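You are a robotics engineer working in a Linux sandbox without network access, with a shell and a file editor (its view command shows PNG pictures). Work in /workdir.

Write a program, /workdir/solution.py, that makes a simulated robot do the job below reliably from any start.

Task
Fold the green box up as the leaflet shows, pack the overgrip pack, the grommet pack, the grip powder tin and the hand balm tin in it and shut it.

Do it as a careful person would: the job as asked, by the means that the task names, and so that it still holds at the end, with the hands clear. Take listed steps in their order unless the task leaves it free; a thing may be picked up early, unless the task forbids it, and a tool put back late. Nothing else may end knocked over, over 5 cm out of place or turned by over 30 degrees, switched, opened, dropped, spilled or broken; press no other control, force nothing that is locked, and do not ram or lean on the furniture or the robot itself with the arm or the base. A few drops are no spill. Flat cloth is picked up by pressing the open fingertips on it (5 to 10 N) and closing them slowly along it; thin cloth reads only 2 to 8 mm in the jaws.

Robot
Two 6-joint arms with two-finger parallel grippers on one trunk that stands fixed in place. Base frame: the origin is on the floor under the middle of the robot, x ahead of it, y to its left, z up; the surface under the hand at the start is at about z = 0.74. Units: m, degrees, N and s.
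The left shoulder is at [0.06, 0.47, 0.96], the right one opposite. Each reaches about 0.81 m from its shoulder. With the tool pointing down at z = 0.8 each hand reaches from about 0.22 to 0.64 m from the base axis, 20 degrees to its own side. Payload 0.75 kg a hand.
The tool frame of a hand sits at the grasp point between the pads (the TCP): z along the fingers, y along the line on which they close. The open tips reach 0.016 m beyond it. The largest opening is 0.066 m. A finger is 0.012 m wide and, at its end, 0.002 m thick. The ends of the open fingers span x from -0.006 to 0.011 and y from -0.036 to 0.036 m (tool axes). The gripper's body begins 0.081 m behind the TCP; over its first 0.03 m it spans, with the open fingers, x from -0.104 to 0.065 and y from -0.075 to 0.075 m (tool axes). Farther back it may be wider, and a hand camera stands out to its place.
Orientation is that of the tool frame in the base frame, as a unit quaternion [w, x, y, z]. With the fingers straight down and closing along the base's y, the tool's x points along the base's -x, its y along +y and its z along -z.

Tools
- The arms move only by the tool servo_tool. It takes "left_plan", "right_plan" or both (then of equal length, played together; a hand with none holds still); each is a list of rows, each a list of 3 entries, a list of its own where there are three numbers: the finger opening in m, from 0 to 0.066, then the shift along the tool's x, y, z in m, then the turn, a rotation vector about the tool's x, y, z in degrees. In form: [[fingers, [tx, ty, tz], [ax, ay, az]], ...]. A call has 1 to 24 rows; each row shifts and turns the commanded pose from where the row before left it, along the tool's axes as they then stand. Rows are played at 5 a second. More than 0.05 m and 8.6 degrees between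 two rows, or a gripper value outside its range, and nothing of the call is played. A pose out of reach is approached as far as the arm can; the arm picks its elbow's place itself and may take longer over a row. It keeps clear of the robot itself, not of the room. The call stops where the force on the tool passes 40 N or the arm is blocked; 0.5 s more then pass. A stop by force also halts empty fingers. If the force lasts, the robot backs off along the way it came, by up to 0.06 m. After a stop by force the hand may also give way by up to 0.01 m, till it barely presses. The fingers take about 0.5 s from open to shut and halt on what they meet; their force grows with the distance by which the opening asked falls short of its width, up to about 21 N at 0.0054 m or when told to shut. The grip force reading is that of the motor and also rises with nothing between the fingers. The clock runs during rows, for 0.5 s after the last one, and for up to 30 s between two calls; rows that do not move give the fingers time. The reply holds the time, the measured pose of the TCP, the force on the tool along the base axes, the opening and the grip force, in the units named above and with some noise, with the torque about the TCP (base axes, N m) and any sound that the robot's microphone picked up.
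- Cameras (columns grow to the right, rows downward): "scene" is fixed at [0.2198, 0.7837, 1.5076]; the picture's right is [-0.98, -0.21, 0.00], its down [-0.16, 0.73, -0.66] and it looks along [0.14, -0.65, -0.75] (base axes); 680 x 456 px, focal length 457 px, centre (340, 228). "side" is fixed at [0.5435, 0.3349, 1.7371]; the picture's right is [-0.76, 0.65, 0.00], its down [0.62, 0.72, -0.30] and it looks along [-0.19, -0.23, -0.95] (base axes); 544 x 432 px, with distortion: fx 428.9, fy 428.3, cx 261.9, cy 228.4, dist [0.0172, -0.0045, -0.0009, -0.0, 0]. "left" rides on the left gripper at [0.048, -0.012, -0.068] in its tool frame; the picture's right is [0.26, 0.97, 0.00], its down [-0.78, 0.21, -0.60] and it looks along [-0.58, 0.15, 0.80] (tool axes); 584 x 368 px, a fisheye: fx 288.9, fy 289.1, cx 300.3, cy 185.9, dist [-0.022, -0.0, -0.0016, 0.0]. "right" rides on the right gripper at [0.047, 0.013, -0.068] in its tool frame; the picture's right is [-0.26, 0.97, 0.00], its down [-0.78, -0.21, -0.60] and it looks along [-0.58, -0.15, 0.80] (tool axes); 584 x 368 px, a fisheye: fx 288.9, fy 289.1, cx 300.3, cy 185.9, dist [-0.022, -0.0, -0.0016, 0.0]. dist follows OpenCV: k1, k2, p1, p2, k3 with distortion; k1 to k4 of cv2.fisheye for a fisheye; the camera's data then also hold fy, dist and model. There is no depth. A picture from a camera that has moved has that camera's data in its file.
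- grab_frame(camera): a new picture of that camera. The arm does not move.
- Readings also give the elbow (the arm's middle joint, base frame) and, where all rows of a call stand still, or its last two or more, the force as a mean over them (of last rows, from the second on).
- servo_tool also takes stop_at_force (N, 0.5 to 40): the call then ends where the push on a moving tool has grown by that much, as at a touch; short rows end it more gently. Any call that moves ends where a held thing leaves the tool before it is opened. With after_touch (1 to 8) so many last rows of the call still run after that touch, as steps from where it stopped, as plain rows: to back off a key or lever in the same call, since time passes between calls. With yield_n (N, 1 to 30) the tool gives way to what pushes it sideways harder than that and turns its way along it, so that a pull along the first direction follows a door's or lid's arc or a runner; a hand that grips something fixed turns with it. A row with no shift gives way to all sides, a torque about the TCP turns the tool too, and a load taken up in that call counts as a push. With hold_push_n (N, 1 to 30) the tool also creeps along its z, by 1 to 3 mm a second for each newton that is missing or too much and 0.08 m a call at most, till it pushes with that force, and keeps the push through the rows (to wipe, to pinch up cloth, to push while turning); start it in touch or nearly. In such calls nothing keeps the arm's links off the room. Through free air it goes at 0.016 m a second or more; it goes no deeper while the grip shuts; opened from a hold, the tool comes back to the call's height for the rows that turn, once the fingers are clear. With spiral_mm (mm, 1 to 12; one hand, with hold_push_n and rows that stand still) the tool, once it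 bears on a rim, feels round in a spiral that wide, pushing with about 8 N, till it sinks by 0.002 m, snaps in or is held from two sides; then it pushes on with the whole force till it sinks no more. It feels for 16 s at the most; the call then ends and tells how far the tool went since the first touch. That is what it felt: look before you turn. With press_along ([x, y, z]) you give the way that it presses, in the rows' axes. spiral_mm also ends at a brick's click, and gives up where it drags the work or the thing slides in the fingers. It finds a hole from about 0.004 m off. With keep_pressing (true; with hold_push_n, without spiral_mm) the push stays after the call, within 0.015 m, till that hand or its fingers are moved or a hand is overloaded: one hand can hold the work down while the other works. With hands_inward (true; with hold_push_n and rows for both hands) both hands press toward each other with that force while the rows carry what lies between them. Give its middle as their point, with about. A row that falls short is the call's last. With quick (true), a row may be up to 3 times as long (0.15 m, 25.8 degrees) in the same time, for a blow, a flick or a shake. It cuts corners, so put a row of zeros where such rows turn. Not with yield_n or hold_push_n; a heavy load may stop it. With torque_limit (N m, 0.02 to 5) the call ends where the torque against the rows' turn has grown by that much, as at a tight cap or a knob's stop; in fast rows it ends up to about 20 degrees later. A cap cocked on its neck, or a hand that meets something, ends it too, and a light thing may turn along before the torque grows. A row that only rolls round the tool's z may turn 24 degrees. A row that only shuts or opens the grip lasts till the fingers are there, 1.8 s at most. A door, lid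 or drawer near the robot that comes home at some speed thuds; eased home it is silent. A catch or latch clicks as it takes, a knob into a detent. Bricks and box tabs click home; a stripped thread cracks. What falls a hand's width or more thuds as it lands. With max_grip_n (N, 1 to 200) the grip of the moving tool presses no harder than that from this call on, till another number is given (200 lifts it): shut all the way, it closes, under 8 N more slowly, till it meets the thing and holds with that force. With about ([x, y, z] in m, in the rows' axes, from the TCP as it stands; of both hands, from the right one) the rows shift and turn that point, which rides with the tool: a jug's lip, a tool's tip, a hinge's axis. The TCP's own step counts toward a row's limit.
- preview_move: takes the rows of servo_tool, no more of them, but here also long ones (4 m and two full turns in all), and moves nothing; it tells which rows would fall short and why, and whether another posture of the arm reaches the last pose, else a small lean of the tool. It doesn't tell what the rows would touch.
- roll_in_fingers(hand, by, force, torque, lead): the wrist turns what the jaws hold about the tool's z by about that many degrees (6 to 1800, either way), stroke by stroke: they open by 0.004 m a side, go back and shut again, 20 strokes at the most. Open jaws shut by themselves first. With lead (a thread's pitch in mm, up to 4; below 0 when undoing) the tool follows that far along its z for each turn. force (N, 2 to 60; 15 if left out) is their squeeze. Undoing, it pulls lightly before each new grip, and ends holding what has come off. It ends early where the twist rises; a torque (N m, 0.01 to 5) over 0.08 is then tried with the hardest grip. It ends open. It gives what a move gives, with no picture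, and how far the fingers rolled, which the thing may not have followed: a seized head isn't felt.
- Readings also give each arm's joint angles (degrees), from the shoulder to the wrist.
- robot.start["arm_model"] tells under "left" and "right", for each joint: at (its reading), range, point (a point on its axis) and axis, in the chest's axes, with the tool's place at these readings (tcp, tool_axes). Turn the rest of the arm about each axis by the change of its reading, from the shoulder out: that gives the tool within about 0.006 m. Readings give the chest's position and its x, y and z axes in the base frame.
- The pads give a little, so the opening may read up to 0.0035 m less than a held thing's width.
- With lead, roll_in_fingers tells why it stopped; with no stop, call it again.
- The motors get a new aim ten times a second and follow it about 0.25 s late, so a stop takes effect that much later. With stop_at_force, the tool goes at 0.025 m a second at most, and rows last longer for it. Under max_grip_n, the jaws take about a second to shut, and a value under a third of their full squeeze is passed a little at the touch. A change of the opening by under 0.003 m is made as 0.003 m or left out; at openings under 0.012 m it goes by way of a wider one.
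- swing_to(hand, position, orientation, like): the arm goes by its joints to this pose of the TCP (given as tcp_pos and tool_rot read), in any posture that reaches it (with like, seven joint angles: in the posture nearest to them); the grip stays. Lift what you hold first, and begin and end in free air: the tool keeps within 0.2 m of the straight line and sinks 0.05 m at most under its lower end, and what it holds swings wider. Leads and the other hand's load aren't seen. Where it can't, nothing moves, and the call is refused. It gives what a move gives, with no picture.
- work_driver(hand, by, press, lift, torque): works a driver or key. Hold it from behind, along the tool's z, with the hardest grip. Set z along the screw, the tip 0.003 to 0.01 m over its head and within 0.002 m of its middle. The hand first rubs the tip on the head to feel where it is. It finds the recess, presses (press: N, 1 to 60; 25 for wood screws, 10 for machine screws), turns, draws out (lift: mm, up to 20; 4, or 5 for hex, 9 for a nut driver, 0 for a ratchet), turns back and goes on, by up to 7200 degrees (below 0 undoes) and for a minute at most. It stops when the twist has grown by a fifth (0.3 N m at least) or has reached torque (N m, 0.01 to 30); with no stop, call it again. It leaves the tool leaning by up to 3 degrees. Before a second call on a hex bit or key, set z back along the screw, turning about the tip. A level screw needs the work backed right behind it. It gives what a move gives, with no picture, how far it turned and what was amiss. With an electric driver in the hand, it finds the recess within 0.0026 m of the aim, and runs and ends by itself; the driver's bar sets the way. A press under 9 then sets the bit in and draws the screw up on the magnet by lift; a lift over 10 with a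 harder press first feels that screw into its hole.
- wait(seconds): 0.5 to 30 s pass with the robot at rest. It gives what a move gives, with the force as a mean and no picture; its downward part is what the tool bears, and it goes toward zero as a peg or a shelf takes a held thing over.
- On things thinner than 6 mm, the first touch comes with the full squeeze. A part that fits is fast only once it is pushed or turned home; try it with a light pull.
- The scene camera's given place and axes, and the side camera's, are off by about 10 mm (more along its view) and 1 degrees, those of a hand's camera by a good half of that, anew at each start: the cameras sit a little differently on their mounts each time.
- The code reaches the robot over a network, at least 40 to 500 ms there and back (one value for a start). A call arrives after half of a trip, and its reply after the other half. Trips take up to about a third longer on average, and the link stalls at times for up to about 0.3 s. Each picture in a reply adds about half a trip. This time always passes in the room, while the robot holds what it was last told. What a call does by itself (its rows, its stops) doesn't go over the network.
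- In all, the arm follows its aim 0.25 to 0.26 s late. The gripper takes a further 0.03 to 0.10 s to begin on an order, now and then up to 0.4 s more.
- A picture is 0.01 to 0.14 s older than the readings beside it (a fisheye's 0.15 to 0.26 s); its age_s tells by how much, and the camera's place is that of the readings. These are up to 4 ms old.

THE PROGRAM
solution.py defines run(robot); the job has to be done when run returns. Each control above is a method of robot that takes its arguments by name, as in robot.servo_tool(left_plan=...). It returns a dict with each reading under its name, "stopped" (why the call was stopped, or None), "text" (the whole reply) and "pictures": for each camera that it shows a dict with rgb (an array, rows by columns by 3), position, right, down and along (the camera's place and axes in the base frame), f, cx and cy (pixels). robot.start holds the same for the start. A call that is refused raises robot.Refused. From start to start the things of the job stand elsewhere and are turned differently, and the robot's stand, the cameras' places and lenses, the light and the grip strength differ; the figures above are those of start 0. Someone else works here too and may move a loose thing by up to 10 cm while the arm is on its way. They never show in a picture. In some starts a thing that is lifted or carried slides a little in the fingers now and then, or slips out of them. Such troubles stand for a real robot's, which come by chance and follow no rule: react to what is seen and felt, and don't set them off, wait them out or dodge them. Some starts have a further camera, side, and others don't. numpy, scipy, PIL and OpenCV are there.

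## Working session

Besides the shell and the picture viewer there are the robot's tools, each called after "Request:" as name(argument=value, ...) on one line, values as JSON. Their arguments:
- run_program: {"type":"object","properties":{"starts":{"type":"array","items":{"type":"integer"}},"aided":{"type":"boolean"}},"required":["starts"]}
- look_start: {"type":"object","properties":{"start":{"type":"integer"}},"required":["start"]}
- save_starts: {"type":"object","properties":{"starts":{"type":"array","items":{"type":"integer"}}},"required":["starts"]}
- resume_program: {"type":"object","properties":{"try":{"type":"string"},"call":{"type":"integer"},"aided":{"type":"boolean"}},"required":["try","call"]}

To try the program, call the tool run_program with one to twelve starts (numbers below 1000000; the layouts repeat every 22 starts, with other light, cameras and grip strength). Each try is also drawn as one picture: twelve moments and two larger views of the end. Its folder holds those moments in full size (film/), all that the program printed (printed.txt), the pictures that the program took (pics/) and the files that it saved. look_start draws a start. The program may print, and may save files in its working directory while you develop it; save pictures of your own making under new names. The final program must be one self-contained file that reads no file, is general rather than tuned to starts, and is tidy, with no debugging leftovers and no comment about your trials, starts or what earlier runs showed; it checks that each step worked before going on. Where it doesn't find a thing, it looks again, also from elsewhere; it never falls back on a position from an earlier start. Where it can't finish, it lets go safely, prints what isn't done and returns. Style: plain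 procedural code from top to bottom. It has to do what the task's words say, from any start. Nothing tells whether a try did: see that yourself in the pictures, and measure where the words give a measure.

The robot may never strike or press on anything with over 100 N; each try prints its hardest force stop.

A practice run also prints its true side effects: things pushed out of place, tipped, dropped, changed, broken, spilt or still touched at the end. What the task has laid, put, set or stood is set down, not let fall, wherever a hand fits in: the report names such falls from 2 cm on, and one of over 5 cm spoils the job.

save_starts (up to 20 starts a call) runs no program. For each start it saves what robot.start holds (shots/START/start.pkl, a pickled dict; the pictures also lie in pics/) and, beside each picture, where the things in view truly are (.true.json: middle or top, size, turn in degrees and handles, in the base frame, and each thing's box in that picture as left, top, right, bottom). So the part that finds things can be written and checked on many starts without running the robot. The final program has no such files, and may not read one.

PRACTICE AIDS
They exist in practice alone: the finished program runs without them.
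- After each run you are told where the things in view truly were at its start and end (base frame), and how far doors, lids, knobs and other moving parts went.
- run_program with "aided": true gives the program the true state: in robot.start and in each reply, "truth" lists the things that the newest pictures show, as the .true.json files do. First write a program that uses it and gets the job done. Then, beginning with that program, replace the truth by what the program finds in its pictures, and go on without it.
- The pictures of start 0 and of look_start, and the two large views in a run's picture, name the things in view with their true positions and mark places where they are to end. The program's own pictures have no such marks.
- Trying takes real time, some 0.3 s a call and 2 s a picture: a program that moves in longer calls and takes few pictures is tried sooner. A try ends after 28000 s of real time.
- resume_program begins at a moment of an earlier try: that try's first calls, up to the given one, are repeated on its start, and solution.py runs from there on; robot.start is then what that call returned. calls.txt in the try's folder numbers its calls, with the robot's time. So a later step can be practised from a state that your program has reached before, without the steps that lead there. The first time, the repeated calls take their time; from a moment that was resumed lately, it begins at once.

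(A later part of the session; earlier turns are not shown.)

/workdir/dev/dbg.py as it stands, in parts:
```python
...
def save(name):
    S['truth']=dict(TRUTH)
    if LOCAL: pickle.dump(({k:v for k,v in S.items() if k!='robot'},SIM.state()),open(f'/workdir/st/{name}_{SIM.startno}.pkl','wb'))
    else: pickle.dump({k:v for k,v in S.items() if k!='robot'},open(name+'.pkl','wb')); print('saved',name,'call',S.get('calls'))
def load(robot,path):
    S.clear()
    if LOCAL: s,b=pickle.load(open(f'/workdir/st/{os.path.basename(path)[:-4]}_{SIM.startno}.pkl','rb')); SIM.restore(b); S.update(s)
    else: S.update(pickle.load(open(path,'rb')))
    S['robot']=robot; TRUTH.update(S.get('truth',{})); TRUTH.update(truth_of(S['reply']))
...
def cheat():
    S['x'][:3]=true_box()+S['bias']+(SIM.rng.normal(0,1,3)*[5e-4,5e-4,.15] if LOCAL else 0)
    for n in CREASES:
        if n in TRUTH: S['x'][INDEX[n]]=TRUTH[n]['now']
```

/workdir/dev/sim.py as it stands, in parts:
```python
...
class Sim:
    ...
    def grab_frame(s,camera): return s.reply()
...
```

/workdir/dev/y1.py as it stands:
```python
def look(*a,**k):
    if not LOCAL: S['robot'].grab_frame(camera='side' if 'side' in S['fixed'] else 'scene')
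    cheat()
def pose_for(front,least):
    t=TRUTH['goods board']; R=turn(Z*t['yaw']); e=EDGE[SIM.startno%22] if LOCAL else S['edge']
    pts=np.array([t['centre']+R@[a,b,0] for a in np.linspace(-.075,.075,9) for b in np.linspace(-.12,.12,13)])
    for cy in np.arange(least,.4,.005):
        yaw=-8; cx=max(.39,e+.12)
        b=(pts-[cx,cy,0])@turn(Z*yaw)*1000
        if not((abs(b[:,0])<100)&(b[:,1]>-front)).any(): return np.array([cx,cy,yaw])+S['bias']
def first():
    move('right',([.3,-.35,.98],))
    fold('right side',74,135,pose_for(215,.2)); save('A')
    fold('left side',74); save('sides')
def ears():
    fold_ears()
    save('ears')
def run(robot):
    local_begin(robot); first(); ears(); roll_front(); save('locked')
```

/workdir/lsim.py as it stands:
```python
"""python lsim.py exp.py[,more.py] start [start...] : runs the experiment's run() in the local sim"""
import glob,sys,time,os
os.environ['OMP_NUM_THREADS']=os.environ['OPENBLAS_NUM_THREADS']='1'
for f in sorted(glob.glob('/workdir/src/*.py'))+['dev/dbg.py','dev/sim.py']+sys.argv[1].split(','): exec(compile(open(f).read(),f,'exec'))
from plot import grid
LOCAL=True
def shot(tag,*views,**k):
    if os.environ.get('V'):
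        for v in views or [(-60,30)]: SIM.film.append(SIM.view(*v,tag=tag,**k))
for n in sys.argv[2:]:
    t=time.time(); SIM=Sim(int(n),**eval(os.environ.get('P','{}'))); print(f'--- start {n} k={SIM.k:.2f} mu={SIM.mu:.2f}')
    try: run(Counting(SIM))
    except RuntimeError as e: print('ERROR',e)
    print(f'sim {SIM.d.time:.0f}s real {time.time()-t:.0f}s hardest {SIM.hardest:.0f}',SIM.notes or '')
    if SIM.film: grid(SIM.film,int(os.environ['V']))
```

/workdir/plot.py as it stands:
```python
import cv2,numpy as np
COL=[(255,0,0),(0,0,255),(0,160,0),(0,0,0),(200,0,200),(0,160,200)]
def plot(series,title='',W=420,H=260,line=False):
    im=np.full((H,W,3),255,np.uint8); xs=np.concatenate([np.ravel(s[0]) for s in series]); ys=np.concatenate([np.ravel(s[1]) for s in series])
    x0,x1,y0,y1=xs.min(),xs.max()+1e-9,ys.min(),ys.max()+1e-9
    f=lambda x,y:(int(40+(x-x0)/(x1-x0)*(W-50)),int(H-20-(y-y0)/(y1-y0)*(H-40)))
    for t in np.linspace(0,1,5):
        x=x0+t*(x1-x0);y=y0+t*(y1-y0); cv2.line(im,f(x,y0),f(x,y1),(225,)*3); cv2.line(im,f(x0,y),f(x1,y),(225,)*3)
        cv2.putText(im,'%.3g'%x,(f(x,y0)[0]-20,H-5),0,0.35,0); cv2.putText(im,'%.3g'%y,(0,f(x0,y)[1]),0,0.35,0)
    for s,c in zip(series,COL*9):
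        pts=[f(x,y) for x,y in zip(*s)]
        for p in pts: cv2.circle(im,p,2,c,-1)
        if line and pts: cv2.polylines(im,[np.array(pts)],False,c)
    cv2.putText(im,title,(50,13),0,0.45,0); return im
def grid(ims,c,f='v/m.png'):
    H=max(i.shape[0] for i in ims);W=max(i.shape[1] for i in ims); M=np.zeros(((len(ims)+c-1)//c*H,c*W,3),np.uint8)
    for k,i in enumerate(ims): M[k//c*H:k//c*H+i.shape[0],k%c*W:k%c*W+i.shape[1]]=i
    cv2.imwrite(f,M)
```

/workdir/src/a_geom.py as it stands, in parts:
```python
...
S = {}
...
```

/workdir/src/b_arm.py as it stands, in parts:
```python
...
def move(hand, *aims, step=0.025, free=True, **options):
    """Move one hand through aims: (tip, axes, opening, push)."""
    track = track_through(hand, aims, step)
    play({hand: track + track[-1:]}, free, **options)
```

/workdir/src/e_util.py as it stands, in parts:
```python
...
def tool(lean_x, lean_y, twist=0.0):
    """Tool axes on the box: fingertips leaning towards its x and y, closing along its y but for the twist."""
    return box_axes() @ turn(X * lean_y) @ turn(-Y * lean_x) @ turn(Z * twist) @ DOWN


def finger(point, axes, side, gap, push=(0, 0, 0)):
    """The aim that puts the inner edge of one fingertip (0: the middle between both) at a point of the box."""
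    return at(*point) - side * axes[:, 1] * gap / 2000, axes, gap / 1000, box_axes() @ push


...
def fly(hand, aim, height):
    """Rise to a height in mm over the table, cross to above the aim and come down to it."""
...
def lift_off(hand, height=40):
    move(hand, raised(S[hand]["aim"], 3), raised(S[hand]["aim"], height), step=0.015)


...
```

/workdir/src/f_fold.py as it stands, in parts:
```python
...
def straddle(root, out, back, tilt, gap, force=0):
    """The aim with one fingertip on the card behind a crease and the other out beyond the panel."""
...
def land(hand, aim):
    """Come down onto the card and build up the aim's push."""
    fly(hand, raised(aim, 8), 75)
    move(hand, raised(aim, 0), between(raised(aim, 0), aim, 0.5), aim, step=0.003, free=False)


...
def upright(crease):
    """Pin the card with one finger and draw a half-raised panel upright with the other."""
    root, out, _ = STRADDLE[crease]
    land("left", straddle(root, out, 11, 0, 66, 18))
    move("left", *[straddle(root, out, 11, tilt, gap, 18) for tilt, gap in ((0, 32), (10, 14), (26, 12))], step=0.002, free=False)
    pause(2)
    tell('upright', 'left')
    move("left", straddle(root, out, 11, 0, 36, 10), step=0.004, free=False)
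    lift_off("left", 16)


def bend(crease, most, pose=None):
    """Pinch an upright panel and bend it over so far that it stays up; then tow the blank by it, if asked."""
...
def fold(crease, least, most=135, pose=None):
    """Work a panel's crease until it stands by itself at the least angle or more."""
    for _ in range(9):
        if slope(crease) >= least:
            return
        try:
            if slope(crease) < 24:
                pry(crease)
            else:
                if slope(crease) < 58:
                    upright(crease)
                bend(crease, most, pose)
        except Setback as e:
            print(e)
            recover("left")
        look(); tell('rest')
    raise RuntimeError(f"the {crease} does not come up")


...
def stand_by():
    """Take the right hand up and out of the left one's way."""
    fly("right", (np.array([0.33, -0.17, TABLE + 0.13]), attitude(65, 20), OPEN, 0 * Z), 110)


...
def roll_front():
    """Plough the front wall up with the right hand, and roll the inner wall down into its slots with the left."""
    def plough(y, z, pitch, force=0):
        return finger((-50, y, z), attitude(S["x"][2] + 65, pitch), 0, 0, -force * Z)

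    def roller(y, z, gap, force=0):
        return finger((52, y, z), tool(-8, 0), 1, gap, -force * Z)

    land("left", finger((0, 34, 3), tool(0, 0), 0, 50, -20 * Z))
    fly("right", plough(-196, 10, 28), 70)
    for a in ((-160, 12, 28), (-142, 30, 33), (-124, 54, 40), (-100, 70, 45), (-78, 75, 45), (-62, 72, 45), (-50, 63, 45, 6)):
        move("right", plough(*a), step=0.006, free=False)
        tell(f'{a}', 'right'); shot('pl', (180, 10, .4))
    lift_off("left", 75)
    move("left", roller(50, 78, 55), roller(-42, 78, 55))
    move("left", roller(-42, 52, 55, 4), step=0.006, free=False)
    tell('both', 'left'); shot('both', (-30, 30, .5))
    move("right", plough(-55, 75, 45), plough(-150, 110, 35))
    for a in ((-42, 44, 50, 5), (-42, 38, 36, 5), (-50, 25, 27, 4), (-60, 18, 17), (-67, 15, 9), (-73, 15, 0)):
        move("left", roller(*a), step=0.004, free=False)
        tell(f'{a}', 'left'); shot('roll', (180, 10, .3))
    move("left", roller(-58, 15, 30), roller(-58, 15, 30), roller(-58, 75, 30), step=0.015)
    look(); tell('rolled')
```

Request:
run_program(starts=[0,1,6], aided=true)

```text
start 0: the program ran to its end; ended at 371 s after 197 calls; force stops 3, the hardest at 40 N; side effects: none; picture: runs/036_start0/film.png
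truly, at the start (base frame, m): green box middle [0.35, 0.233, 0.741], turned -27.0 degrees; overgrip pack middle [0.346, -0.09, 0.758], turned -2.0 degrees; green box inside top [0.35, 0.234, 0.743], turned -27.0 degrees; grommet pack middle [0.426, -0.092, 0.758], turned -2.0 degrees; grip powder tin middle [0.342, -0.195, 0.758], turned -2.0 degrees; hand balm tin middle [0.422, -0.197, 0.758], turned -2.0 degrees; goods board middle [0.383, -0.146, 0.746], turned -2.0 degrees; green box front wall middle [0.303, 0.141, 0.741], turned to -0.0 degrees (shut 90.0, open 0.0); green box wall top middle [0.289, 0.114, 0.741], turned to -0.0 degrees (shut 90.0, open 0.0); green box right front ear middle [0.404, 0.09, 0.741], turned to -0.0 degrees (shut 90.0, open 0.0); green box inner wall middle [0.276, 0.088, 0.741], turned to -0.0 degrees (shut 90.0, open 0.0); green box right side middle [0.451, 0.182, 0.741], turned to -0.0 degrees (shut 90.0, open 0.0); green box left front ear middle [0.202, 0.193, 0.741], turned to -0.0 degrees (shut 90.0, open 0.0); green box left side middle [0.249, 0.284, 0.741], turned to -0.0 degrees (shut 90.0, open 0.0); box leaflet middle [0.64, 0.123, 0.873], turned -102.0 degrees; green box back wall middle [0.396, 0.325, 0.741], turned to -0.0 degrees (shut 90.0, open 0.0)
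truly, at the end (base frame, m): green box middle [0.403, 0.211, 0.741], turned -10.0 degrees; overgrip pack middle [0.346, -0.09, 0.758], turned -2.0 degrees; green box inside top [0.403, 0.212, 0.743], turned -10.0 degrees; grommet pack middle [0.426, -0.092, 0.758], turned -2.0 degrees; grip powder tin middle [0.342, -0.195, 0.758], turned -2.0 degrees; hand balm tin middle [0.422, -0.197, 0.758], turned -2.0 degrees; green box inner wall middle [0.376, 0.053, 0.753], turned to 24.7 degrees (shut 90.0, open 0.0); green box back wall middle [0.42, 0.312, 0.741], turned to 0.0 degrees (shut 90.0, open 0.0); green box wall top middle [0.38, 0.079, 0.742], turned to 1.4 degrees (shut 90.0, open 0.0); green box left back ear middle [0.351, 0.31, 0.772], turned to 56.5 degrees (shut 90.0, open 0.0); green box right back ear middle [0.487, 0.287, 0.774], turned to 56.0 degrees (shut 90.0, open 0.0); green box left side middle [0.312, 0.226, 0.768], turned to 78.4 degrees (shut 90.0, open 0.0); green box right side middle [0.495, 0.195, 0.767], turned to 73.4 degrees (shut 90.0, open 0.0); green box front wall middle [0.385, 0.109, 0.742], turned to 0.0 degrees (shut 90.0, open 0.0); green box left front ear middle [0.321, 0.134, 0.772], turned to 56.6 degrees (shut 90.0, open 0.0); green box right front ear middle [0.457, 0.111, 0.774], turned to 57.2 degrees (shut 90.0, open 0.0)
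truly, parts that move: green box front wall turns from 90 (shut) to 0 (open) degrees: -0 at the start, -0.2 to 0.2 on the way, 0 at the end; green box wall top turns from 90 (shut) to 0 (open) degrees: -0 at the start, -1.1 to 15.2 on the way, 1.4 at the end; green box right front ear turns from 90 (shut) to 0 (open) degrees: -0 at the start, -0 to 101.3 on the way, 57.2 at the end; green box inner wall turns from 90 (shut) to 0 (open) degrees: -0 at the start, -0 to 49.2 on the way, 24.7 at the end; green box right side turns from 90 (shut) to 0 (open) degrees: -0 at the start, -0 to 130.7 on the way, 73.4 at the end; green box left front ear turns from 90 (shut) to 0 (open) degrees: -0 at the start, -5.4 to 99.6 on the way, 56.6 at the end; green box left side turns from 90 (shut) to 0 (open) degrees: -0 at the start, -0 to 138.4 on the way, 78.4 at the end; green box back wall turns from 90 (shut) to 0 (open) degrees: -0 at the start, -0 to 0.4 on the way, 0 at the end
the tool; the commanded pose is now the measured one 
[161] rocked:  |l miss 0,0,0 g53/0 F 2,-1,5 stopped in row 3 (left hand): the held thing left the tool; the commanded pose is now the measured one 
[166] rest: x=395 y=199  
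[179] rocked: LS=73 |l miss 1,1,-0 g51/0 F -10,7,21  
[184] rest: LS=39  
[198] upright: LS=108 x=393 |l miss -2,1,1 g12/0 F -12,7,20  
[210] bent: LS=138 LFE=-5 LBE=-6 |l miss 2,-1,1 g2/21 F -11,3,8  
[216] rest: LS=81 LFE=-1 LBE=-1  
saved sides call 116
[224] ear 14: LS=86 LBE=13 x=391 |l miss -2,1,1 g40/0 F -16,3,22  
[226] ear 45: LBE=46 |l miss -1,1,1 g18/0 F 6,4,12  
[228] ear 77: LS=91 LBE=80 |l miss 1,2,1 g22/0 F -7,7,14  
[230] ear 108: LBE=100 |l miss 1,3,0 g34/1 F -6,5,14  
[239] rest: LS=77 LBE=57 y=196  
[248] ear 15: RS=84 RFE=14 |l miss 1,1,2 g40/0 F 18,-17,11  
[250] ear 46: RFE=47 |l miss 0,1,2 g19/0 F -12,11,16  
[253] ear 77: RS=88 RFE=81 |l miss -4,-1,1 g22/1 F -5,2,9  
[255] ear 108: RFE=101 |l miss -4,-1,1 g33/0 F 10,-9,13  
[264] rest: RS=73 RFE=58 x=394 y=198 yaw=-7  
[275] ear 14: LS=86 LFE=13 |l miss -2,1,2 g40/0 F -14,14,19  
[278] ear 45: LFE=46 |l miss -0,1,2 g17/0 F 4,-8,13  
[280] ear 77: LS=90 LFE=82 |l miss 2,0,1 g24/0 F 8,-13,9  
[283] ear 108: LS=91 LFE=100 x=391 y=200 |l miss 0,1,1 g33/0 F -4,5,8  
[292] rest: LS=78 LFE=57  
[301] ear 15: RS=84 RBE=13 x=394 |l miss 0,2,1 g40/0 F 12,-1,13  
[304] ear 46: RS=83 RBE=45 |l miss -0,1,1 g18/3 F -5,3,18  
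[306] ear 77: RS=88 RBE=81 |l miss -3,2,0 g24/1 F 11,-0,12  
[308] ear 108: RBE=99 |l miss -4,3,-0 g31/1 F 7,2,15  
[317] rest: RS=73 RBE=56 x=396 y=195  
saved ears call 168
[331] STOP: I=10 y=202 yaw=-9 stopped in row 1 (left hand): the held thing left the tool; the commanded pose is now the measured one 
[332] rocked:  |l miss -3,-2,-0 g52/0 F -3,-1,20  
[338] rest: x=398  
[352] rocked: T=15 I=49 |l miss -0,1,1 g54/0 F 3,-3,20  
[357] rest: T=2 I=24  
saved inner call 191
[371] STOP: x=402 y=211 stopped in row 7 (right hand): the force on the tool passed its limit at 40 N (the readings are from after the stop); the commanded pose is now the measured one 
^^^
  File "solution.py", line 289, in move
    play({hand: track + track[-1:]}, free, **options)
    ~~~~^^^^^^^^^^^^^^^^^^^^^^^^^^^^^^^^^^^^^^^^^^^^^
  File "solution.py", line 266, in play
    raise Setback(stopped)
<run_path>.Setback: stopped in row 7 (right hand): the force on the tool passed its limit at 40 N (the readings are from after the stop); the commanded pose is now the measured one

start 1: the program ran to its end; ended at 272 s after 142 calls; force stops 0; side effects: none; picture: runs/036_start1/film.png
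truly, at the start (base frame, m): green box middle [0.375, 0.03, 0.741], turned 4.0 degrees; overgrip pack middle [0.418, -0.375, 0.758], turned 148.0 degrees; green box inside top [0.374, 0.032, 0.743], turned 4.0 degrees; grommet pack middle [0.35, -0.332, 0.758], turned 148.0 degrees; grip powder tin middle [0.475, -0.287, 0.758], turned 148.0 degrees; hand balm tin middle [0.407, -0.244, 0.758], turned 148.0 degrees; green box left side middle [0.262, 0.022, 0.741], turned to -0.0 degrees (shut 90.0, open 0.0); green box front wall middle [0.382, -0.073, 0.741], turned to -0.0 degrees (shut 90.0, open 0.0); green box back wall middle [0.367, 0.133, 0.741], turned to -0.0 degrees (shut 90.0, open 0.0); goods board middle [0.415, -0.308, 0.746], turned 148.0 degrees; green box wall top middle [0.384, -0.103, 0.741], turned to -0.0 degrees (shut 90.0, open 0.0); green box left front ear middle [0.269, -0.08, 0.741], turned to -0.0 degrees (shut 90.0, open 0.0); green box right side middle [0.487, 0.038, 0.741], turned to -0.0 degrees (shut 90.0, open 0.0); green box left back ear middle [0.255, 0.125, 0.741], turned to 0.0 degrees (shut 90.0, open 0.0); green box inner wall middle [0.386, -0.132, 0.741], turned to -0.0 degrees (shut 90.0, open 0.0); green box right front ear middle [0.494, -0.064, 0.741], turned to -0.0 degrees (shut 90.0, open 0.0)
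truly, at the end (base frame, m): green box middle [0.411, 0.185, 0.742], turned -6.0 degrees; overgrip pack middle [0.418, -0.375, 0.758], turned 148.0 degrees; green box inside top [0.411, 0.187, 0.743], turned -6.0 degrees; grommet pack middle [0.35, -0.332, 0.758], turned 148.0 degrees; grip powder tin middle [0.475, -0.287, 0.758], turned 148.0 degrees; hand balm tin middle [0.407, -0.244, 0.758], turned 148.0 degrees; green box left back ear middle [0.353, 0.282, 0.772], turned to 54.8 degrees (shut 90.0, open 0.0); green box back wall middle [0.422, 0.288, 0.742], turned to -0.0 degrees (shut 90.0, open 0.0); green box lid middle [0.432, 0.385, 0.742], turned to 0.0 degrees (shut 90.0, open 0.0); green box left lid wing middle [0.331, 0.399, 0.742], turned to 0.1 degrees (shut 90.0, open 0.0); green box left side middle [0.32, 0.195, 0.768], turned to 79.0 degrees (shut 90.0, open 0.0); green box right back ear middle [0.512, 0.277, 0.768], turned to -1.0 degrees (shut 90.0, open 0.0); green box right side middle [0.501, 0.175, 0.768], turned to 80.9 degrees (shut 90.0, open 0.0); green box right lid wing middle [0.534, 0.378, 0.742], turned to 0.0 degrees (shut 90.0, open 0.0); green box lid flap middle [0.442, 0.478, 0.742], turned to 0.0 degrees (shut 90.0, open 0.0); green box left front ear middle [0.308, 0.093, 0.767], turned to -1.0 degrees (shut 90.0, open 0.0)
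truly, parts that move: green box left side turns from 90 (shut) to 0 (open) degrees: -0 at the start, -0 to 139.6 on the way, 79 at the end; green box front wall turns from 90 (shut) to 0 (open) degrees: -0 at the start, -0 to 0.5 on the way, 0 at the end; green box back wall turns from 90 (shut) to 0 (open) degrees: -0 at the start, -0 to -0 on the way, -0 at the end; green box wall top turns from 90 (shut) to 0 (open) degrees: -0 at the start, -0 to -0 on the way, -0 at the end; green box left front ear turns from 90 (shut) to 0 (open) degrees: -0 at the start, -6.9 to 0.3 on the way, -1 at the end; green box right side turns from 90 (shut) to 0 (open) degrees: -0 at the start, -0 to 140.4 on the way, 80.9 at the end; green box left back ear turns from 90 (shut) to 0 (open) degrees: 0 at the start, -7.1 to 96.5 on the way, 54.8 at the end; green box inner wall turns from 90 (shut) to 0 (open) degrees: -0 at the start, -0 to -0 on the way, -0 at the end
[(76, 76), (75, 76)]
[(335, 337), (78, 78), (218, 218), (231, 231)]
[378.   27.9   3.8]
bias [ 3.  -2.1 -0.2]
saved cal call 34
[75] rocked: RS=15 x=371 y=31 yaw=5 |l miss 1,2,1 g55/0 F 5,-4,17  
[81] rest:   
[95] rocked: RS=65 x=367 |l miss 1,3,-0 g52/0 F 6,-7,18  
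[101] rest: RS=33  
[115] upright: RS=107 |l miss 2,1,2 g13/0 F 9,-11,11  
[128] bent: RS=140 RFE=-9 RBE=-9 x=370 |l miss -0,-1,2 g2/33 F 1,-1,9  
[138] rest: RS=82 RFE=-1 RBE=-1 x=392 y=196 yaw=-8  
saved A call 72
[152] rocked:  |l miss -1,1,-0 g52/0 F -15,8,23  
[157] rest: y=194  
[172] STOP: LS=14 x=400 stopped in row 3 (left hand): the held thing left the tool; the commanded pose is now the measured one 
[172] rocked:  |l miss 0,0,0 g54/0 F 2,-0,2 stopped in row 3 (left hand): the held thing left the tool; the commanded pose is now the measured one 
[178] rest: x=404  
[192] rocked: LS=22 y=192 |l miss -1,-0,-0 g53/0 F -15,6,22  
[197] rest:   
[209] rocked: LS=25 x=411 yaw=-6 |l miss -0,1,-0 g49/0 F -15,7,21  
[214] rest: x=413 y=190  
[229] upright: LS=102 |l miss -4,-1,1 g12/0 F -13,5,21  
[241] bent: LS=140 LFE=-7 LBE=-7 |l miss 4,-0,2 g2/33 F -11,6,8  
[246] rest: LS=81 LFE=-1 LBE=-1  
saved sides call 129
[254] ear 14: LS=86 LBE=14 x=410 |l miss -3,1,2 g40/0 F -18,3,22  
[257] ear 45: LBE=46 y=188 |l miss -2,1,2 g18/0 F -2,2,17  
[260] ear 77: LS=90 LBE=79 |l miss 1,1,1 g24/0 F -10,6,17  
[262] ear 108: LS=92 LBE=96 |l miss 1,3,0 g33/0 F -6,6,12  
[271] rest: LS=79 LBE=55 y=185  
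, over, step=0.035)
    ~~~~^^^^^^^^^^^^^^^^^^^^^^^^^^^^^^^^^^^^^^^^^^^^^^^^^^^^^^^^^^^^^^^^^^^^^^^^^^^^^^^^^
  File "solution.py", line 289, in move
    play({hand: track + track[-1:]}, free, **options)
    ~~~~^^^^^^^^^^^^^^^^^^^^^^^^^^^^^^^^^^^^^^^^^^^^^
  File "solution.py", line 251, in play
    raise Setback(f"the {hand} hand does not reach")
<run_path>.Setback: the left hand does not reach

start 6: the program ran to its end; ended at 210 s after 120 calls; force stops 0; side effects: none; picture: runs/036_start6/film.png
truly, at the start (base frame, m): green box middle [0.374, 0.199, 0.741], turned 10.0 degrees; overgrip pack middle [0.413, -0.219, 0.758], turned 180.0 degrees; green box inside top [0.374, 0.201, 0.743], turned 10.0 degrees; grommet pack middle [0.333, -0.219, 0.758], turned 180.0 degrees; grip powder tin middle [0.415, -0.114, 0.758], turned 180.0 degrees; hand balm tin middle [0.335, -0.114, 0.758], turned 180.0 degrees; goods board middle [0.375, -0.164, 0.746], turned 180.0 degrees; green box left side middle [0.263, 0.181, 0.741], turned to -0.0 degrees (shut 90.0, open 0.0); green box left front ear middle [0.28, 0.079, 0.741], turned to -0.0 degrees (shut 90.0, open 0.0); green box front wall middle [0.391, 0.098, 0.741], turned to -0.0 degrees (shut 90.0, open 0.0); green box wall top middle [0.396, 0.068, 0.741], turned to -0.0 degrees (shut 90.0, open 0.0); green box left back ear middle [0.246, 0.282, 0.741], turned to 0.0 degrees (shut 90.0, open 0.0); green box inner wall middle [0.401, 0.039, 0.741], turned to -0.0 degrees (shut 90.0, open 0.0); green box back wall middle [0.357, 0.301, 0.741], turned to -0.0 degrees (shut 90.0, open 0.0); green box right side middle [0.486, 0.218, 0.741], turned to -0.0 degrees (shut 90.0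, open 0.0); green box right front ear middle [0.503, 0.117, 0.741], turned to -0.0 degrees (shut 90.0, open 0.0)
truly, at the end (base frame, m): green box middle [0.408, 0.19, 0.742], turned -6.0 degrees; overgrip pack middle [0.413, -0.219, 0.758], turned 180.0 degrees; green box inside top [0.408, 0.191, 0.743], turned -6.0 degrees; grommet pack middle [0.333, -0.219, 0.758], turned 180.0 degrees; grip powder tin middle [0.415, -0.114, 0.758], turned 180.0 degrees; hand balm tin middle [0.335, -0.114, 0.758], turned 180.0 degrees; green box left back ear middle [0.35, 0.286, 0.772], turned to 55.3 degrees (shut 90.0, open 0.0); green box back wall middle [0.419, 0.292, 0.742], turned to -0.0 degrees (shut 90.0, open 0.0); green box lid middle [0.429, 0.39, 0.742], turned to 0.0 degrees (shut 90.0, open 0.0); green box left lid wing middle [0.328, 0.404, 0.742], turned to 0.1 degrees (shut 90.0, open 0.0); green box right back ear middle [0.51, 0.282, 0.768], turned to -1.0 degrees (shut 90.0, open 0.0); green box left side middle [0.317, 0.199, 0.768], turned to 78.5 degrees (shut 90.0, open 0.0); green box right side middle [0.499, 0.18, 0.768], turned to 80.6 degrees (shut 90.0, open 0.0); green box right lid wing middle [0.531, 0.383, 0.742], turned to 0.1 degrees (shut 90.0, open 0.0); green box lid flap middle [0.438, 0.483, 0.742], turned to 0.0 degrees (shut 90.0, open 0.0); green box left front ear middle [0.306, 0.097, 0.767], turned to -1.1 degrees (shut 90.0, open 0.0)
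truly, parts that move: green box left side turns from 90 (shut) to 0 (open) degrees: -0 at the start, -0 to 139.1 on the way, 78.5 at the end; green box left front ear turns from 90 (shut) to 0 (open) degrees: -0 at the start, -6.5 to 0.8 on the way, -1.1 at the end; green box front wall turns from 90 (shut) to 0 (open) degrees: -0 at the start, -0 to 0.9 on the way, 0 at the end; green box wall top turns from 90 (shut) to 0 (open) degrees: -0 at the start, -0 to -0 on the way, 0 at the end; green box left back ear turns from 90 (shut) to 0 (open) degrees: 0 at the start, -6.6 to 97.6 on the way, 55.3 at the end; green box inner wall turns from 90 (shut) to 0 (open) degrees: -0 at the start, -0 to -0 on the way, -0 at the end; green box back wall turns from 90 (shut) to 0 (open) degrees: -0 at the start, -0 to 0.1 on the way, -0 at the end; green box right side turns from 90 (shut) to 0 (open) degrees: -0 at the start, -0 to 140.2 on the way, 80.6 at the end
[(76, 76), (76, 76)]
[(204, 218), (146, 146), (242, 263), (144, 144)]
[381.  200.8   9.8]
bias [ 7.   1.8 -0.2]
saved cal call 34
[69] rocked: RS=19 x=371 y=199 yaw=10 |l miss -1,0,-1 g53/0 F 6,-6,18  
[74] rest:   
[86] rocked: RS=61 x=368 |l miss 1,2,-1 g52/0 F 8,-4,18  
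[90] rest: RS=31  
[103] upright: RS=102 x=362 |l miss 1,2,0 g13/0 F 9,-6,8  
[115] bent: RS=140 RFE=-8 RBE=-8 x=372 |l miss -2,-2,2 g2/34 F 1,-4,8  
[122] rest: RS=82 RFE=-1 RBE=-1 x=394 yaw=-7  
saved A call 71
[135] STOP: LS=14 x=401 stopped in row 3 (left hand): the held thing left the tool; the commanded pose is now the measured one 
[135] rocked:  |l miss 0,0,0 g54/0 F -1,-0,1 stopped in row 3 (left hand): the held thing left the tool; the commanded pose is now the measured one 
[140] rest: x=405 y=196  
[153] rocked: LS=59 x=410 |l miss -0,1,-1 g54/0 F -16,9,21  
[158] rest: LS=30  
[171] upright: LS=105 x=413 |l miss -2,1,-0 g13/0 F -15,6,20  
[183] bent: LS=139 LFE=-6 LBE=-7 x=411 y=193 |l miss 3,1,0 g2/33 F -10,5,6  
[188] rest: LS=81 LFE=-1 LBE=-1  
saved sides call 107
[195] ear 14: LS=86 LBE=18 x=408 |l miss -3,1,1 g40/0 F -17,3,22  
[197] ear 45: LBE=48 |l miss -3,0,1 g20/0 F 3,1,14  
[199] ear 77: LS=90 LBE=80 |l miss 1,1,0 g22/0 F -8,4,15  
[202] ear 108: LBE=97 |l miss 2,2,-0 g34/1 F -6,7,13  
[210] rest: LS=78 LBE=55 y=190  
, over, step=0.035)
    ~~~~^^^^^^^^^^^^^^^^^^^^^^^^^^^^^^^^^^^^^^^^^^^^^^^^^^^^^^^^^^^^^^^^^^^^^^^^^^^^^^^^^
  File "solution.py", line 289, in move
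    play({hand: track + track[-1:]}, free, **options)
    ~~~~^^^^^^^^^^^^^^^^^^^^^^^^^^^^^^^^^^^^^^^^^^^^^
  File "solution.py", line 251, in play
    raise Setback(f"the {hand} hand does not reach")
<run_path>.Setback: the left hand does not reach
```

```bash
cd /workdir && tail -12 runs/036_start0/calls.txt | cut -c1-260; ls runs/036_start0/film; head -30 runs/036_start0/printed.txt | cut -c1-150
```

```text
186 354.5 s wait
187 355.8 s servo_tool
188 357.3 s servo_tool
189 357.4 s grab_frame
190 357.7 s grab_frame
191 358.0 s grab_frame
192 360.5 s servo_tool
193 362.2 s servo_tool
194 364.1 s servo_tool
195 367.6 s servo_tool
196 369.1 s servo_tool
197 371.1 s servo_tool
00_0s.png
01_27s.png
02_54s.png
03_82s.png
04_97s.png
05_120s.png
06_147s.png
07_185s.png
08_228s.png
09_278s.png
10_335s.png
11_371s.png
[(70, 70), (75, 75)]
[(346, 351), (81, 81), (224, 224), (321, 323)]
[348.3 233.3 -26.1]
bias [-1.7  0.3  0.9]
saved cal call 34
[76] rocked: RS=50 x=347 y=234 yaw=-27 |l miss -2,1,0 g56/3 F 6,0,19  
[79] STOP: RS=20 x=341 y=239 stopped in row 2 (left hand): the force on the tool passed its limit at 40 N (the readings are from after the stop); the 
stopped in row 2 (left hand): the force on the tool passed its limit at 40 N (the readings are from after the stop); the commanded pose is now the mea
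[83] rest: x=339  
[93] STOP: RS=24 x=335 y=243 stopped in row 8 (left hand): the force on the tool passed its limit at 40 N (the readings are from after the stop); the 
stopped in row 8 (left hand): the force on the tool passed its limit at 40 N (the readings are from after the stop); the commanded pose is now the mea
[97] rest:   
[107] rocked: RS=76 yaw=-29 |l miss -2,1,-1 g50/0 F 4,1,22  
[113] rest: RS=40  
[127] upright: RS=114 |l miss -2,1,1 g14/3 F 3,1,13  
[139] bent: RS=131 |l miss -1,0,-1 g2/21 F 2,2,8  
[147] rest: RS=76 x=390 y=201 yaw=-9  
saved A call 81
[161] STOP: LS=19 stopped in row 3 (left hand): the held thing left the tool; the commanded pose is now the measured one 
[161] rocked:  |l miss 0,0,0 g53/0 F 2,-1,5 stopped in row 3 (left hand): the held thing left the tool; the commanded pose is now the measured one 
[166] rest: x=395 y=199  
[179] rocked: LS=73 |l miss 1,1,-0 g51/0 F -10,7,21  
[184] rest: LS=39  
[198] upright: LS=108 x=393 |l miss -2,1,1 g12/0 F -12,7,20  
[210] bent: LS=138 LFE=-5 LBE=-6 |l miss 2,-1,1 g2/21 F -11,3,8  
[216] rest: LS=81 LFE=-1 LBE=-1  
saved sides call 116
[224] ear 14: LS=86 LBE=13 x=391 |l miss -2,1,1 g40/0 F -16,3,22  
[226] ear 45: LBE=46 |l miss -1,1,1 g18/0 F 6,4,12  
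[228] ear 77: LS=91 LBE=80 |l miss 1,2,1 g22/0 F -7,7,14  
```

View /workdir/runs/036_start0/film.png

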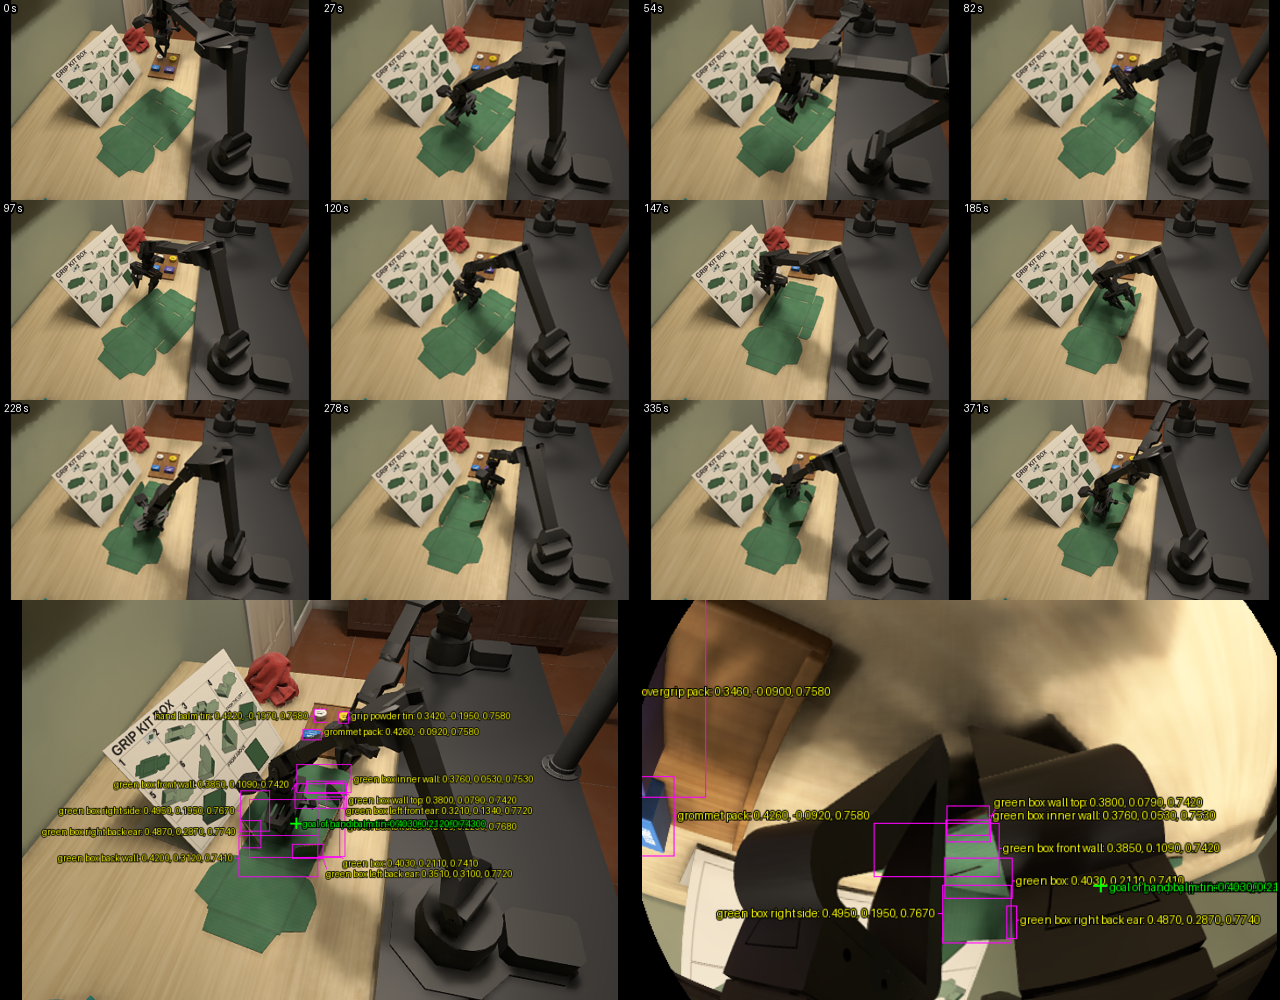

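```bash
cd /workdir && cat off.py; python - <<'E'
import pickle,numpy as np
np.set_printoptions(precision=3,suppress=True,linewidth=200)
L=pickle.load(open('runs/036_start0/log.pkl','rb'))
for r in L[-5:]:
    print(r['call'],r['t'],np.array(r['right_tcp_pos']),np.array(r['right_joint angles']),np.array(r['right_contact_force']),np.array(r['left_contact_force']),r['aim']['right'][0])
print(L[-1]['text'][:600])
for r in L[34:60]:
    if r['tool']=='servo_tool': print(r['call'],r['t'],np.array(r['left_tcp_pos']),np.array(r['left_contact_force']),r['left_opening'],r['left_finger_force'],(r['stopped'] or '')[:50])
E
```

```text
import glob,json,types,time
for f in sorted(glob.glob('/workdir/src/*.py'))+['/workdir/dev/dbg.py']: exec(compile(open(f).read(),f,'exec'))
from plot import *
def readpic(f):
    p=json.load(open(f[:-4]+'.json')); p['rgb']=cv2.imread(f)[...,::-1].copy(); h=p['name']=f[:-4].split('_')[-1]
    if h in HANDS:
        cp,cR=given_pose(p); mp,mR=S[h]['mount']; R=cR@mR.T; S[h]['q']=inverse(h,cp-R@mp,R)
    return tagged(p,h)
193 362.2 [ 0.289 -0.349  0.996] [ 19.2 -19.4   0.  123.   11.7  74.2 -46.9] [0.  0.4 0.6] [ 2.1 -1.6  5.3] [ 0.3  -0.35  0.98]
194 364.1 [ 0.289 -0.349  0.996] [ 19.2 -19.4   0.  123.   11.7  74.2 -46.9] [0.3 0.1 0.1] [-1.3  1.7 20.2] [ 0.3  -0.35  0.98]
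195 367.6 [ 0.327 -0.007  0.813] [59.9 33.6  0.  93.2  1.  30.1  8.9] [ -6.  -11.    4.5] [-0.9  1.2 20.8] [0.323 0.013 0.81 ]
196 369.1 [ 0.327 -0.009  0.754] [60.  40.7  0.  94.  -1.1 22.2 11.1] [-2.2 -5.8  9.4] [-0.1  1.4 20.9] [0.323 0.013 0.75 ]
197 371.1 [0.331 0.01  0.754] [60.8 43.6  0.  87.4 -1.6 27.2 11.9] [ 7.4 12.   0.8] [ 5.2 -2.3  2.6] [0.327 0.049 0.752]
t: 371.1
left_tcp_pos: [0.408, 0.2347, 0.7585]
left_tool_rot: [0.024, 0.097, 0.995, 0.01]
left_contact_force: [5.2, -2.3, 2.6]
left_torque: [0.21, 0.31, -0.08]
left_opening: 0.0491
left_finger_force: 0.1
left_joint angles: [35.2, 32.7, 0.0, 105.1, -3.6, 40.4, 26.7]
left_elbow: [0.233, 0.348, 1.1801]
right_tcp_pos: [0.3306, 0.0097, 0.7545]
right_tool_rot: [0.158, -0.417, 0.889, 0.105]
right_contact_force: [7.4, 12.0, 0.8]
right_torque: [-0.28, 0.17, 0.04]
right_opening: 0.0002
right_finger_force: 0.5
right_joint angles: [60.8, 43.6, 0.0, 87.4, -1.6, 27.2, 11.9]
right_elbow: [0.182, -0.252, 1.13
35 60.4 [0.314 0.422 1.02 ] [ 3.6 -1.1 -0.1] 0.0659 0.0 
36 64.7 [0.445 0.167 0.828] [-11.6  12.1   1.6] 0.0659 0.1 
37 66.4 [0.443 0.169 0.763] [ 2.  -1.6  5.5] 0.0659 0.1 
38 68.3 [0.443 0.17  0.756] [ 2.1 -2.8 26. ] 0.0651 0.0 
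39 74.4 [0.413 0.172 0.771] [ 3.9  0.3 15.9] 0.056 3.3 
40 75.7 [0.41  0.173 0.771] [ 5.7 -2.4 18.9] 0.0555 3.1 
42 79.2 [0.412 0.172 0.774] [1.6 1.1 3. ] 0.0638 0.0 stopped in row 2 (left hand): the force on the too
43 82.3 [0.378 0.174 0.864] [ 8.3 -8.8 -8.6] 0.0659 0.0 
48 86.9 [0.43  0.174 0.828] [-11.5  11.1   1.2] 0.0659 0.1 
49 88.6 [0.429 0.175 0.764] [ 1.9 -2.   5.2] 0.0659 0.1 
50 90.4 [0.429 0.176 0.756] [ 7.7 -8.4 24.6] 0.0653 0.0 
51 92.8 [0.426 0.176 0.76 ] [-6.4  7.   0.7] 0.0546 1.9 stopped in row 8 (left hand): the force on the too
52 95.9 [0.423 0.162 0.867] [ 0.4 -0.1 -8.7] 0.0658 0.0 
57 99.0 [0.425 0.178 0.828] [ 0.8 -2.2  5. ] 0.0658 0.0 
58 100.8 [0.424 0.179 0.762] [-2.7  1.8  6.1] 0.0658 0.1 
59 102.7 [0.424 0.18  0.756] [ 5.8 -7.9 24.9] 0.0654 0.2 
60 107.3 [0.39  0.185 0.768] [ 3.9 -0.7 21.6] 0.0498 0.1 
```

View /workdir/runs/036_start0/film/11_371s.png

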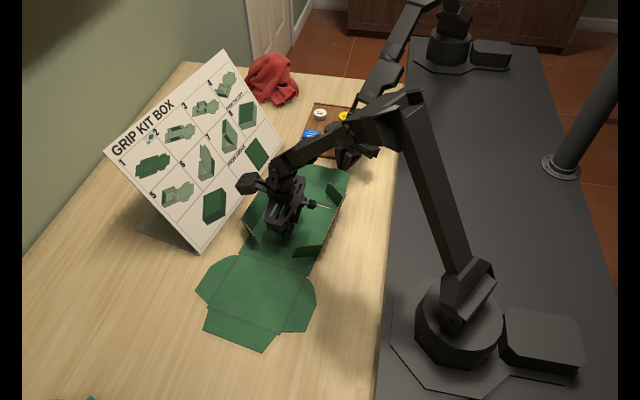

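```bash
cd /workdir
python - <<'E'
s=open('src/f_fold.py').read()
s=s.replace("""    move("left", *[straddle(root, out, 11, tilt, gap, 18) for tilt, gap in ((0, 32), (10, 14), (26, 12))], step=0.002, free=False)
""","""    steps = ((0, 32), (0, 19)) if crease == "inner wall" else ((0, 32), (10, 14), (26, 12))
    move("left", *[straddle(root, out, 11, tilt, gap, 18) for tilt, gap in steps], step=0.002, free=False)
""")
s=s.replace("""    move("left", straddle(root, out, 11, 0, 36, 10), step=0.004, free=False)
    lift_off("left", 16)
""","""    move("left", straddle(root, out, 11, 0, 36 + 20 * (crease == "inner wall"), 10), step=0.004, free=False)
    lift_off("left", 16)
""")
s=s.replace("""                bend(crease, most, pose)
""","""                if most:
                    bend(crease, most, pose)
""")
s=s.replace("""    land("left", finger((0, 34, 3), tool(0, 0), 0, 50, -20 * Z))
    fly("right", plough(-196, 10, 28), 70)
    for a in ((-160, 12, 28), (-142, 30, 33), (-124, 54, 40), (-100, 70, 45), (-78, 75, 45), (-62, 72, 45), (-50, 63, 45, 6)):
""","""    land("left", finger((0, 44, 3), tool(0, 0), 0, 36, -20 * Z))
    fly("right", plough(-190, 12, 28), 70)
    for a in ((-172, 12, 28), (-158, 22, 30), (-142, 40, 33), (-128, 57, 38), (-105, 72, 45), (-80, 78, 45), (-58, 74, 45), (-49, 63, 45, 6)):
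""")
open('src/f_fold.py','w').write(s)
E
cat > dev/r2.py <<'E'
def look():
    for c in S['fixed']+['left']: S['robot'].grab_frame(camera=c)
    cheat()
def run(robot):
    load(robot,'/workdir/runs/036_start0/inner.pkl'); fold('inner wall',35,0); save('inner'); roll_front(); stand_by(); save('locked')
E
cat > dev/y3.py <<'E'
def run(robot):
    load(robot,'inner.pkl'); fold('inner wall',35,0); roll_front(); stand_by(); save('locked')
E
python lsim.py dev/y1.py,dev/y3.py 0 1 | cut -c1-150; ./mk dev/y1.py dev/x1.py dev/r2.py
```

```text
--- start 0 k=0.17 mu=0.33
[327] upright: T=59 I=9 LS=81 RS=77 LFE=58 LBE=56 RFE=57 RBE=59 x=385 y=205 yaw=-9 |l miss 0,-3,0 g19/2 |F/L1:19 L1/T:3 I/L-1:3  
[331] rest: T=31 I=-0 y=211  
[342] upright: T=59 I=9 y=213 |l miss 0,-3,-0 g19/2 |F/L1:15 L1/T:7 I/L-1:3  
[345] rest: T=31 I=-0 y=219  
[357] upright: T=59 I=9 |l miss -0,-3,-0 g19/1 |F/L1:16 L1/T:6 I/L-1:3  
[360] rest: T=31 I=-0 y=227  
[371] upright: T=59 I=9 |l miss 0,-3,-0 g19/2 |F/L1:16 L1/T:8 I/L-1:3  
[375] rest: T=31 I=-0 y=233  
[386] upright: T=59 I=9 |l miss -1,-3,-0 g19/2 |F/L1:20 L1/T:3 I/L-1:3  
[389] rest: T=31 I=-0 y=240  
[400] upright: T=59 I=9 |l miss 0,-3,-0 g19/2 |F/L1:15 L1/T:7 I/L-1:3  
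[404] rest: T=31 I=-0 y=247  
[415] upright: T=59 I=9 |l miss -1,-2,-0 g19/2 |F/L1:14 L1/T:8 I/L-1:3  
[418] rest: T=31 I=-0 x=387 y=254  
[430] upright: T=59 I=9 |l miss -0,-4,-0 g19/1 |F/L1:16 L1/T:6 I/L-1:3  
[433] rest: T=31 I=-0 y=260  
[444] upright: T=59 I=9 y=262 |l miss -0,-3,-0 g19/1 |F/L1:15 L1/T:6 I/L-1:3  
[448] rest: T=31 I=-0 y=268  
ERROR the inner wall does not come up
sim 448s real 20s hardest 37 
--- start 1 k=0.16 mu=0.41
[329] upright: T=59 I=10 LS=81 RS=81 LFE=58 LBE=57 RFE=56 RBE=57 x=391 y=214 yaw=-10 |l miss -1,-2,-1 g19/1 |F/L1:16 L1/T:3 I/L-1:3  
[333] rest: T=31 I=-0 x=393 y=221  
[344] upright: T=59 I=10 |l miss -1,-2,-1 g19/1 |F/L1:16 L1/T:4 I/L-1:3  
[347] rest: T=31 I=-0 x=394 y=228 yaw=-11  
[359] upright: T=59 I=9 y=230 |l miss -1,-1,-1 g19/2 |F/L1:15 L1/T:2 I/L-1:3  
[362] rest: T=31 I=-0 x=396 y=236  
[373] upright: T=58 I=9 y=238 |l miss -1,-1,-1 g19/2 |F/L1:12 L1/T:7 I/L-1:3  
[377] rest: T=31 I=-0 x=397 y=243  
[388] upright: T=59 I=10 y=244 |l miss -1,-2,-1 g19/1 |F/L1:15 L1/T:4 I/L-1:3  
[391] rest: T=31 I=-0 y=251 yaw=-13  
[402] upright: T=59 I=10 x=398 y=252 |l miss -1,-2,-1 g19/1 |F/L1:15 L1/T:3 I/L-1:3  
[406] rest: T=31 I=-0 y=258  
[417] upright: T=59 I=9 y=261 |l miss -1,-0,-1 g20/2 |F/L1:14 L1/T:4 I/L-1:3  
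[420] rest: T=31 I=-0 x=400 y=265  
[432] upright: T=59 I=9 |l miss -1,-2,-1 g19/1 |F/L1:16 L1/T:3 I/L-1:3  
[435] rest: T=31 I=-0 x=402 y=271  
[446] upright: T=60 I=10 |l miss -1,-3,-1 g19/1 |F/L1:16 I/L-1:3  
[450] rest: T=31 I=-0 x=404 y=278 yaw=-14  
ERROR the inner wall does not come up
sim 450s real 19s hardest 29 
```

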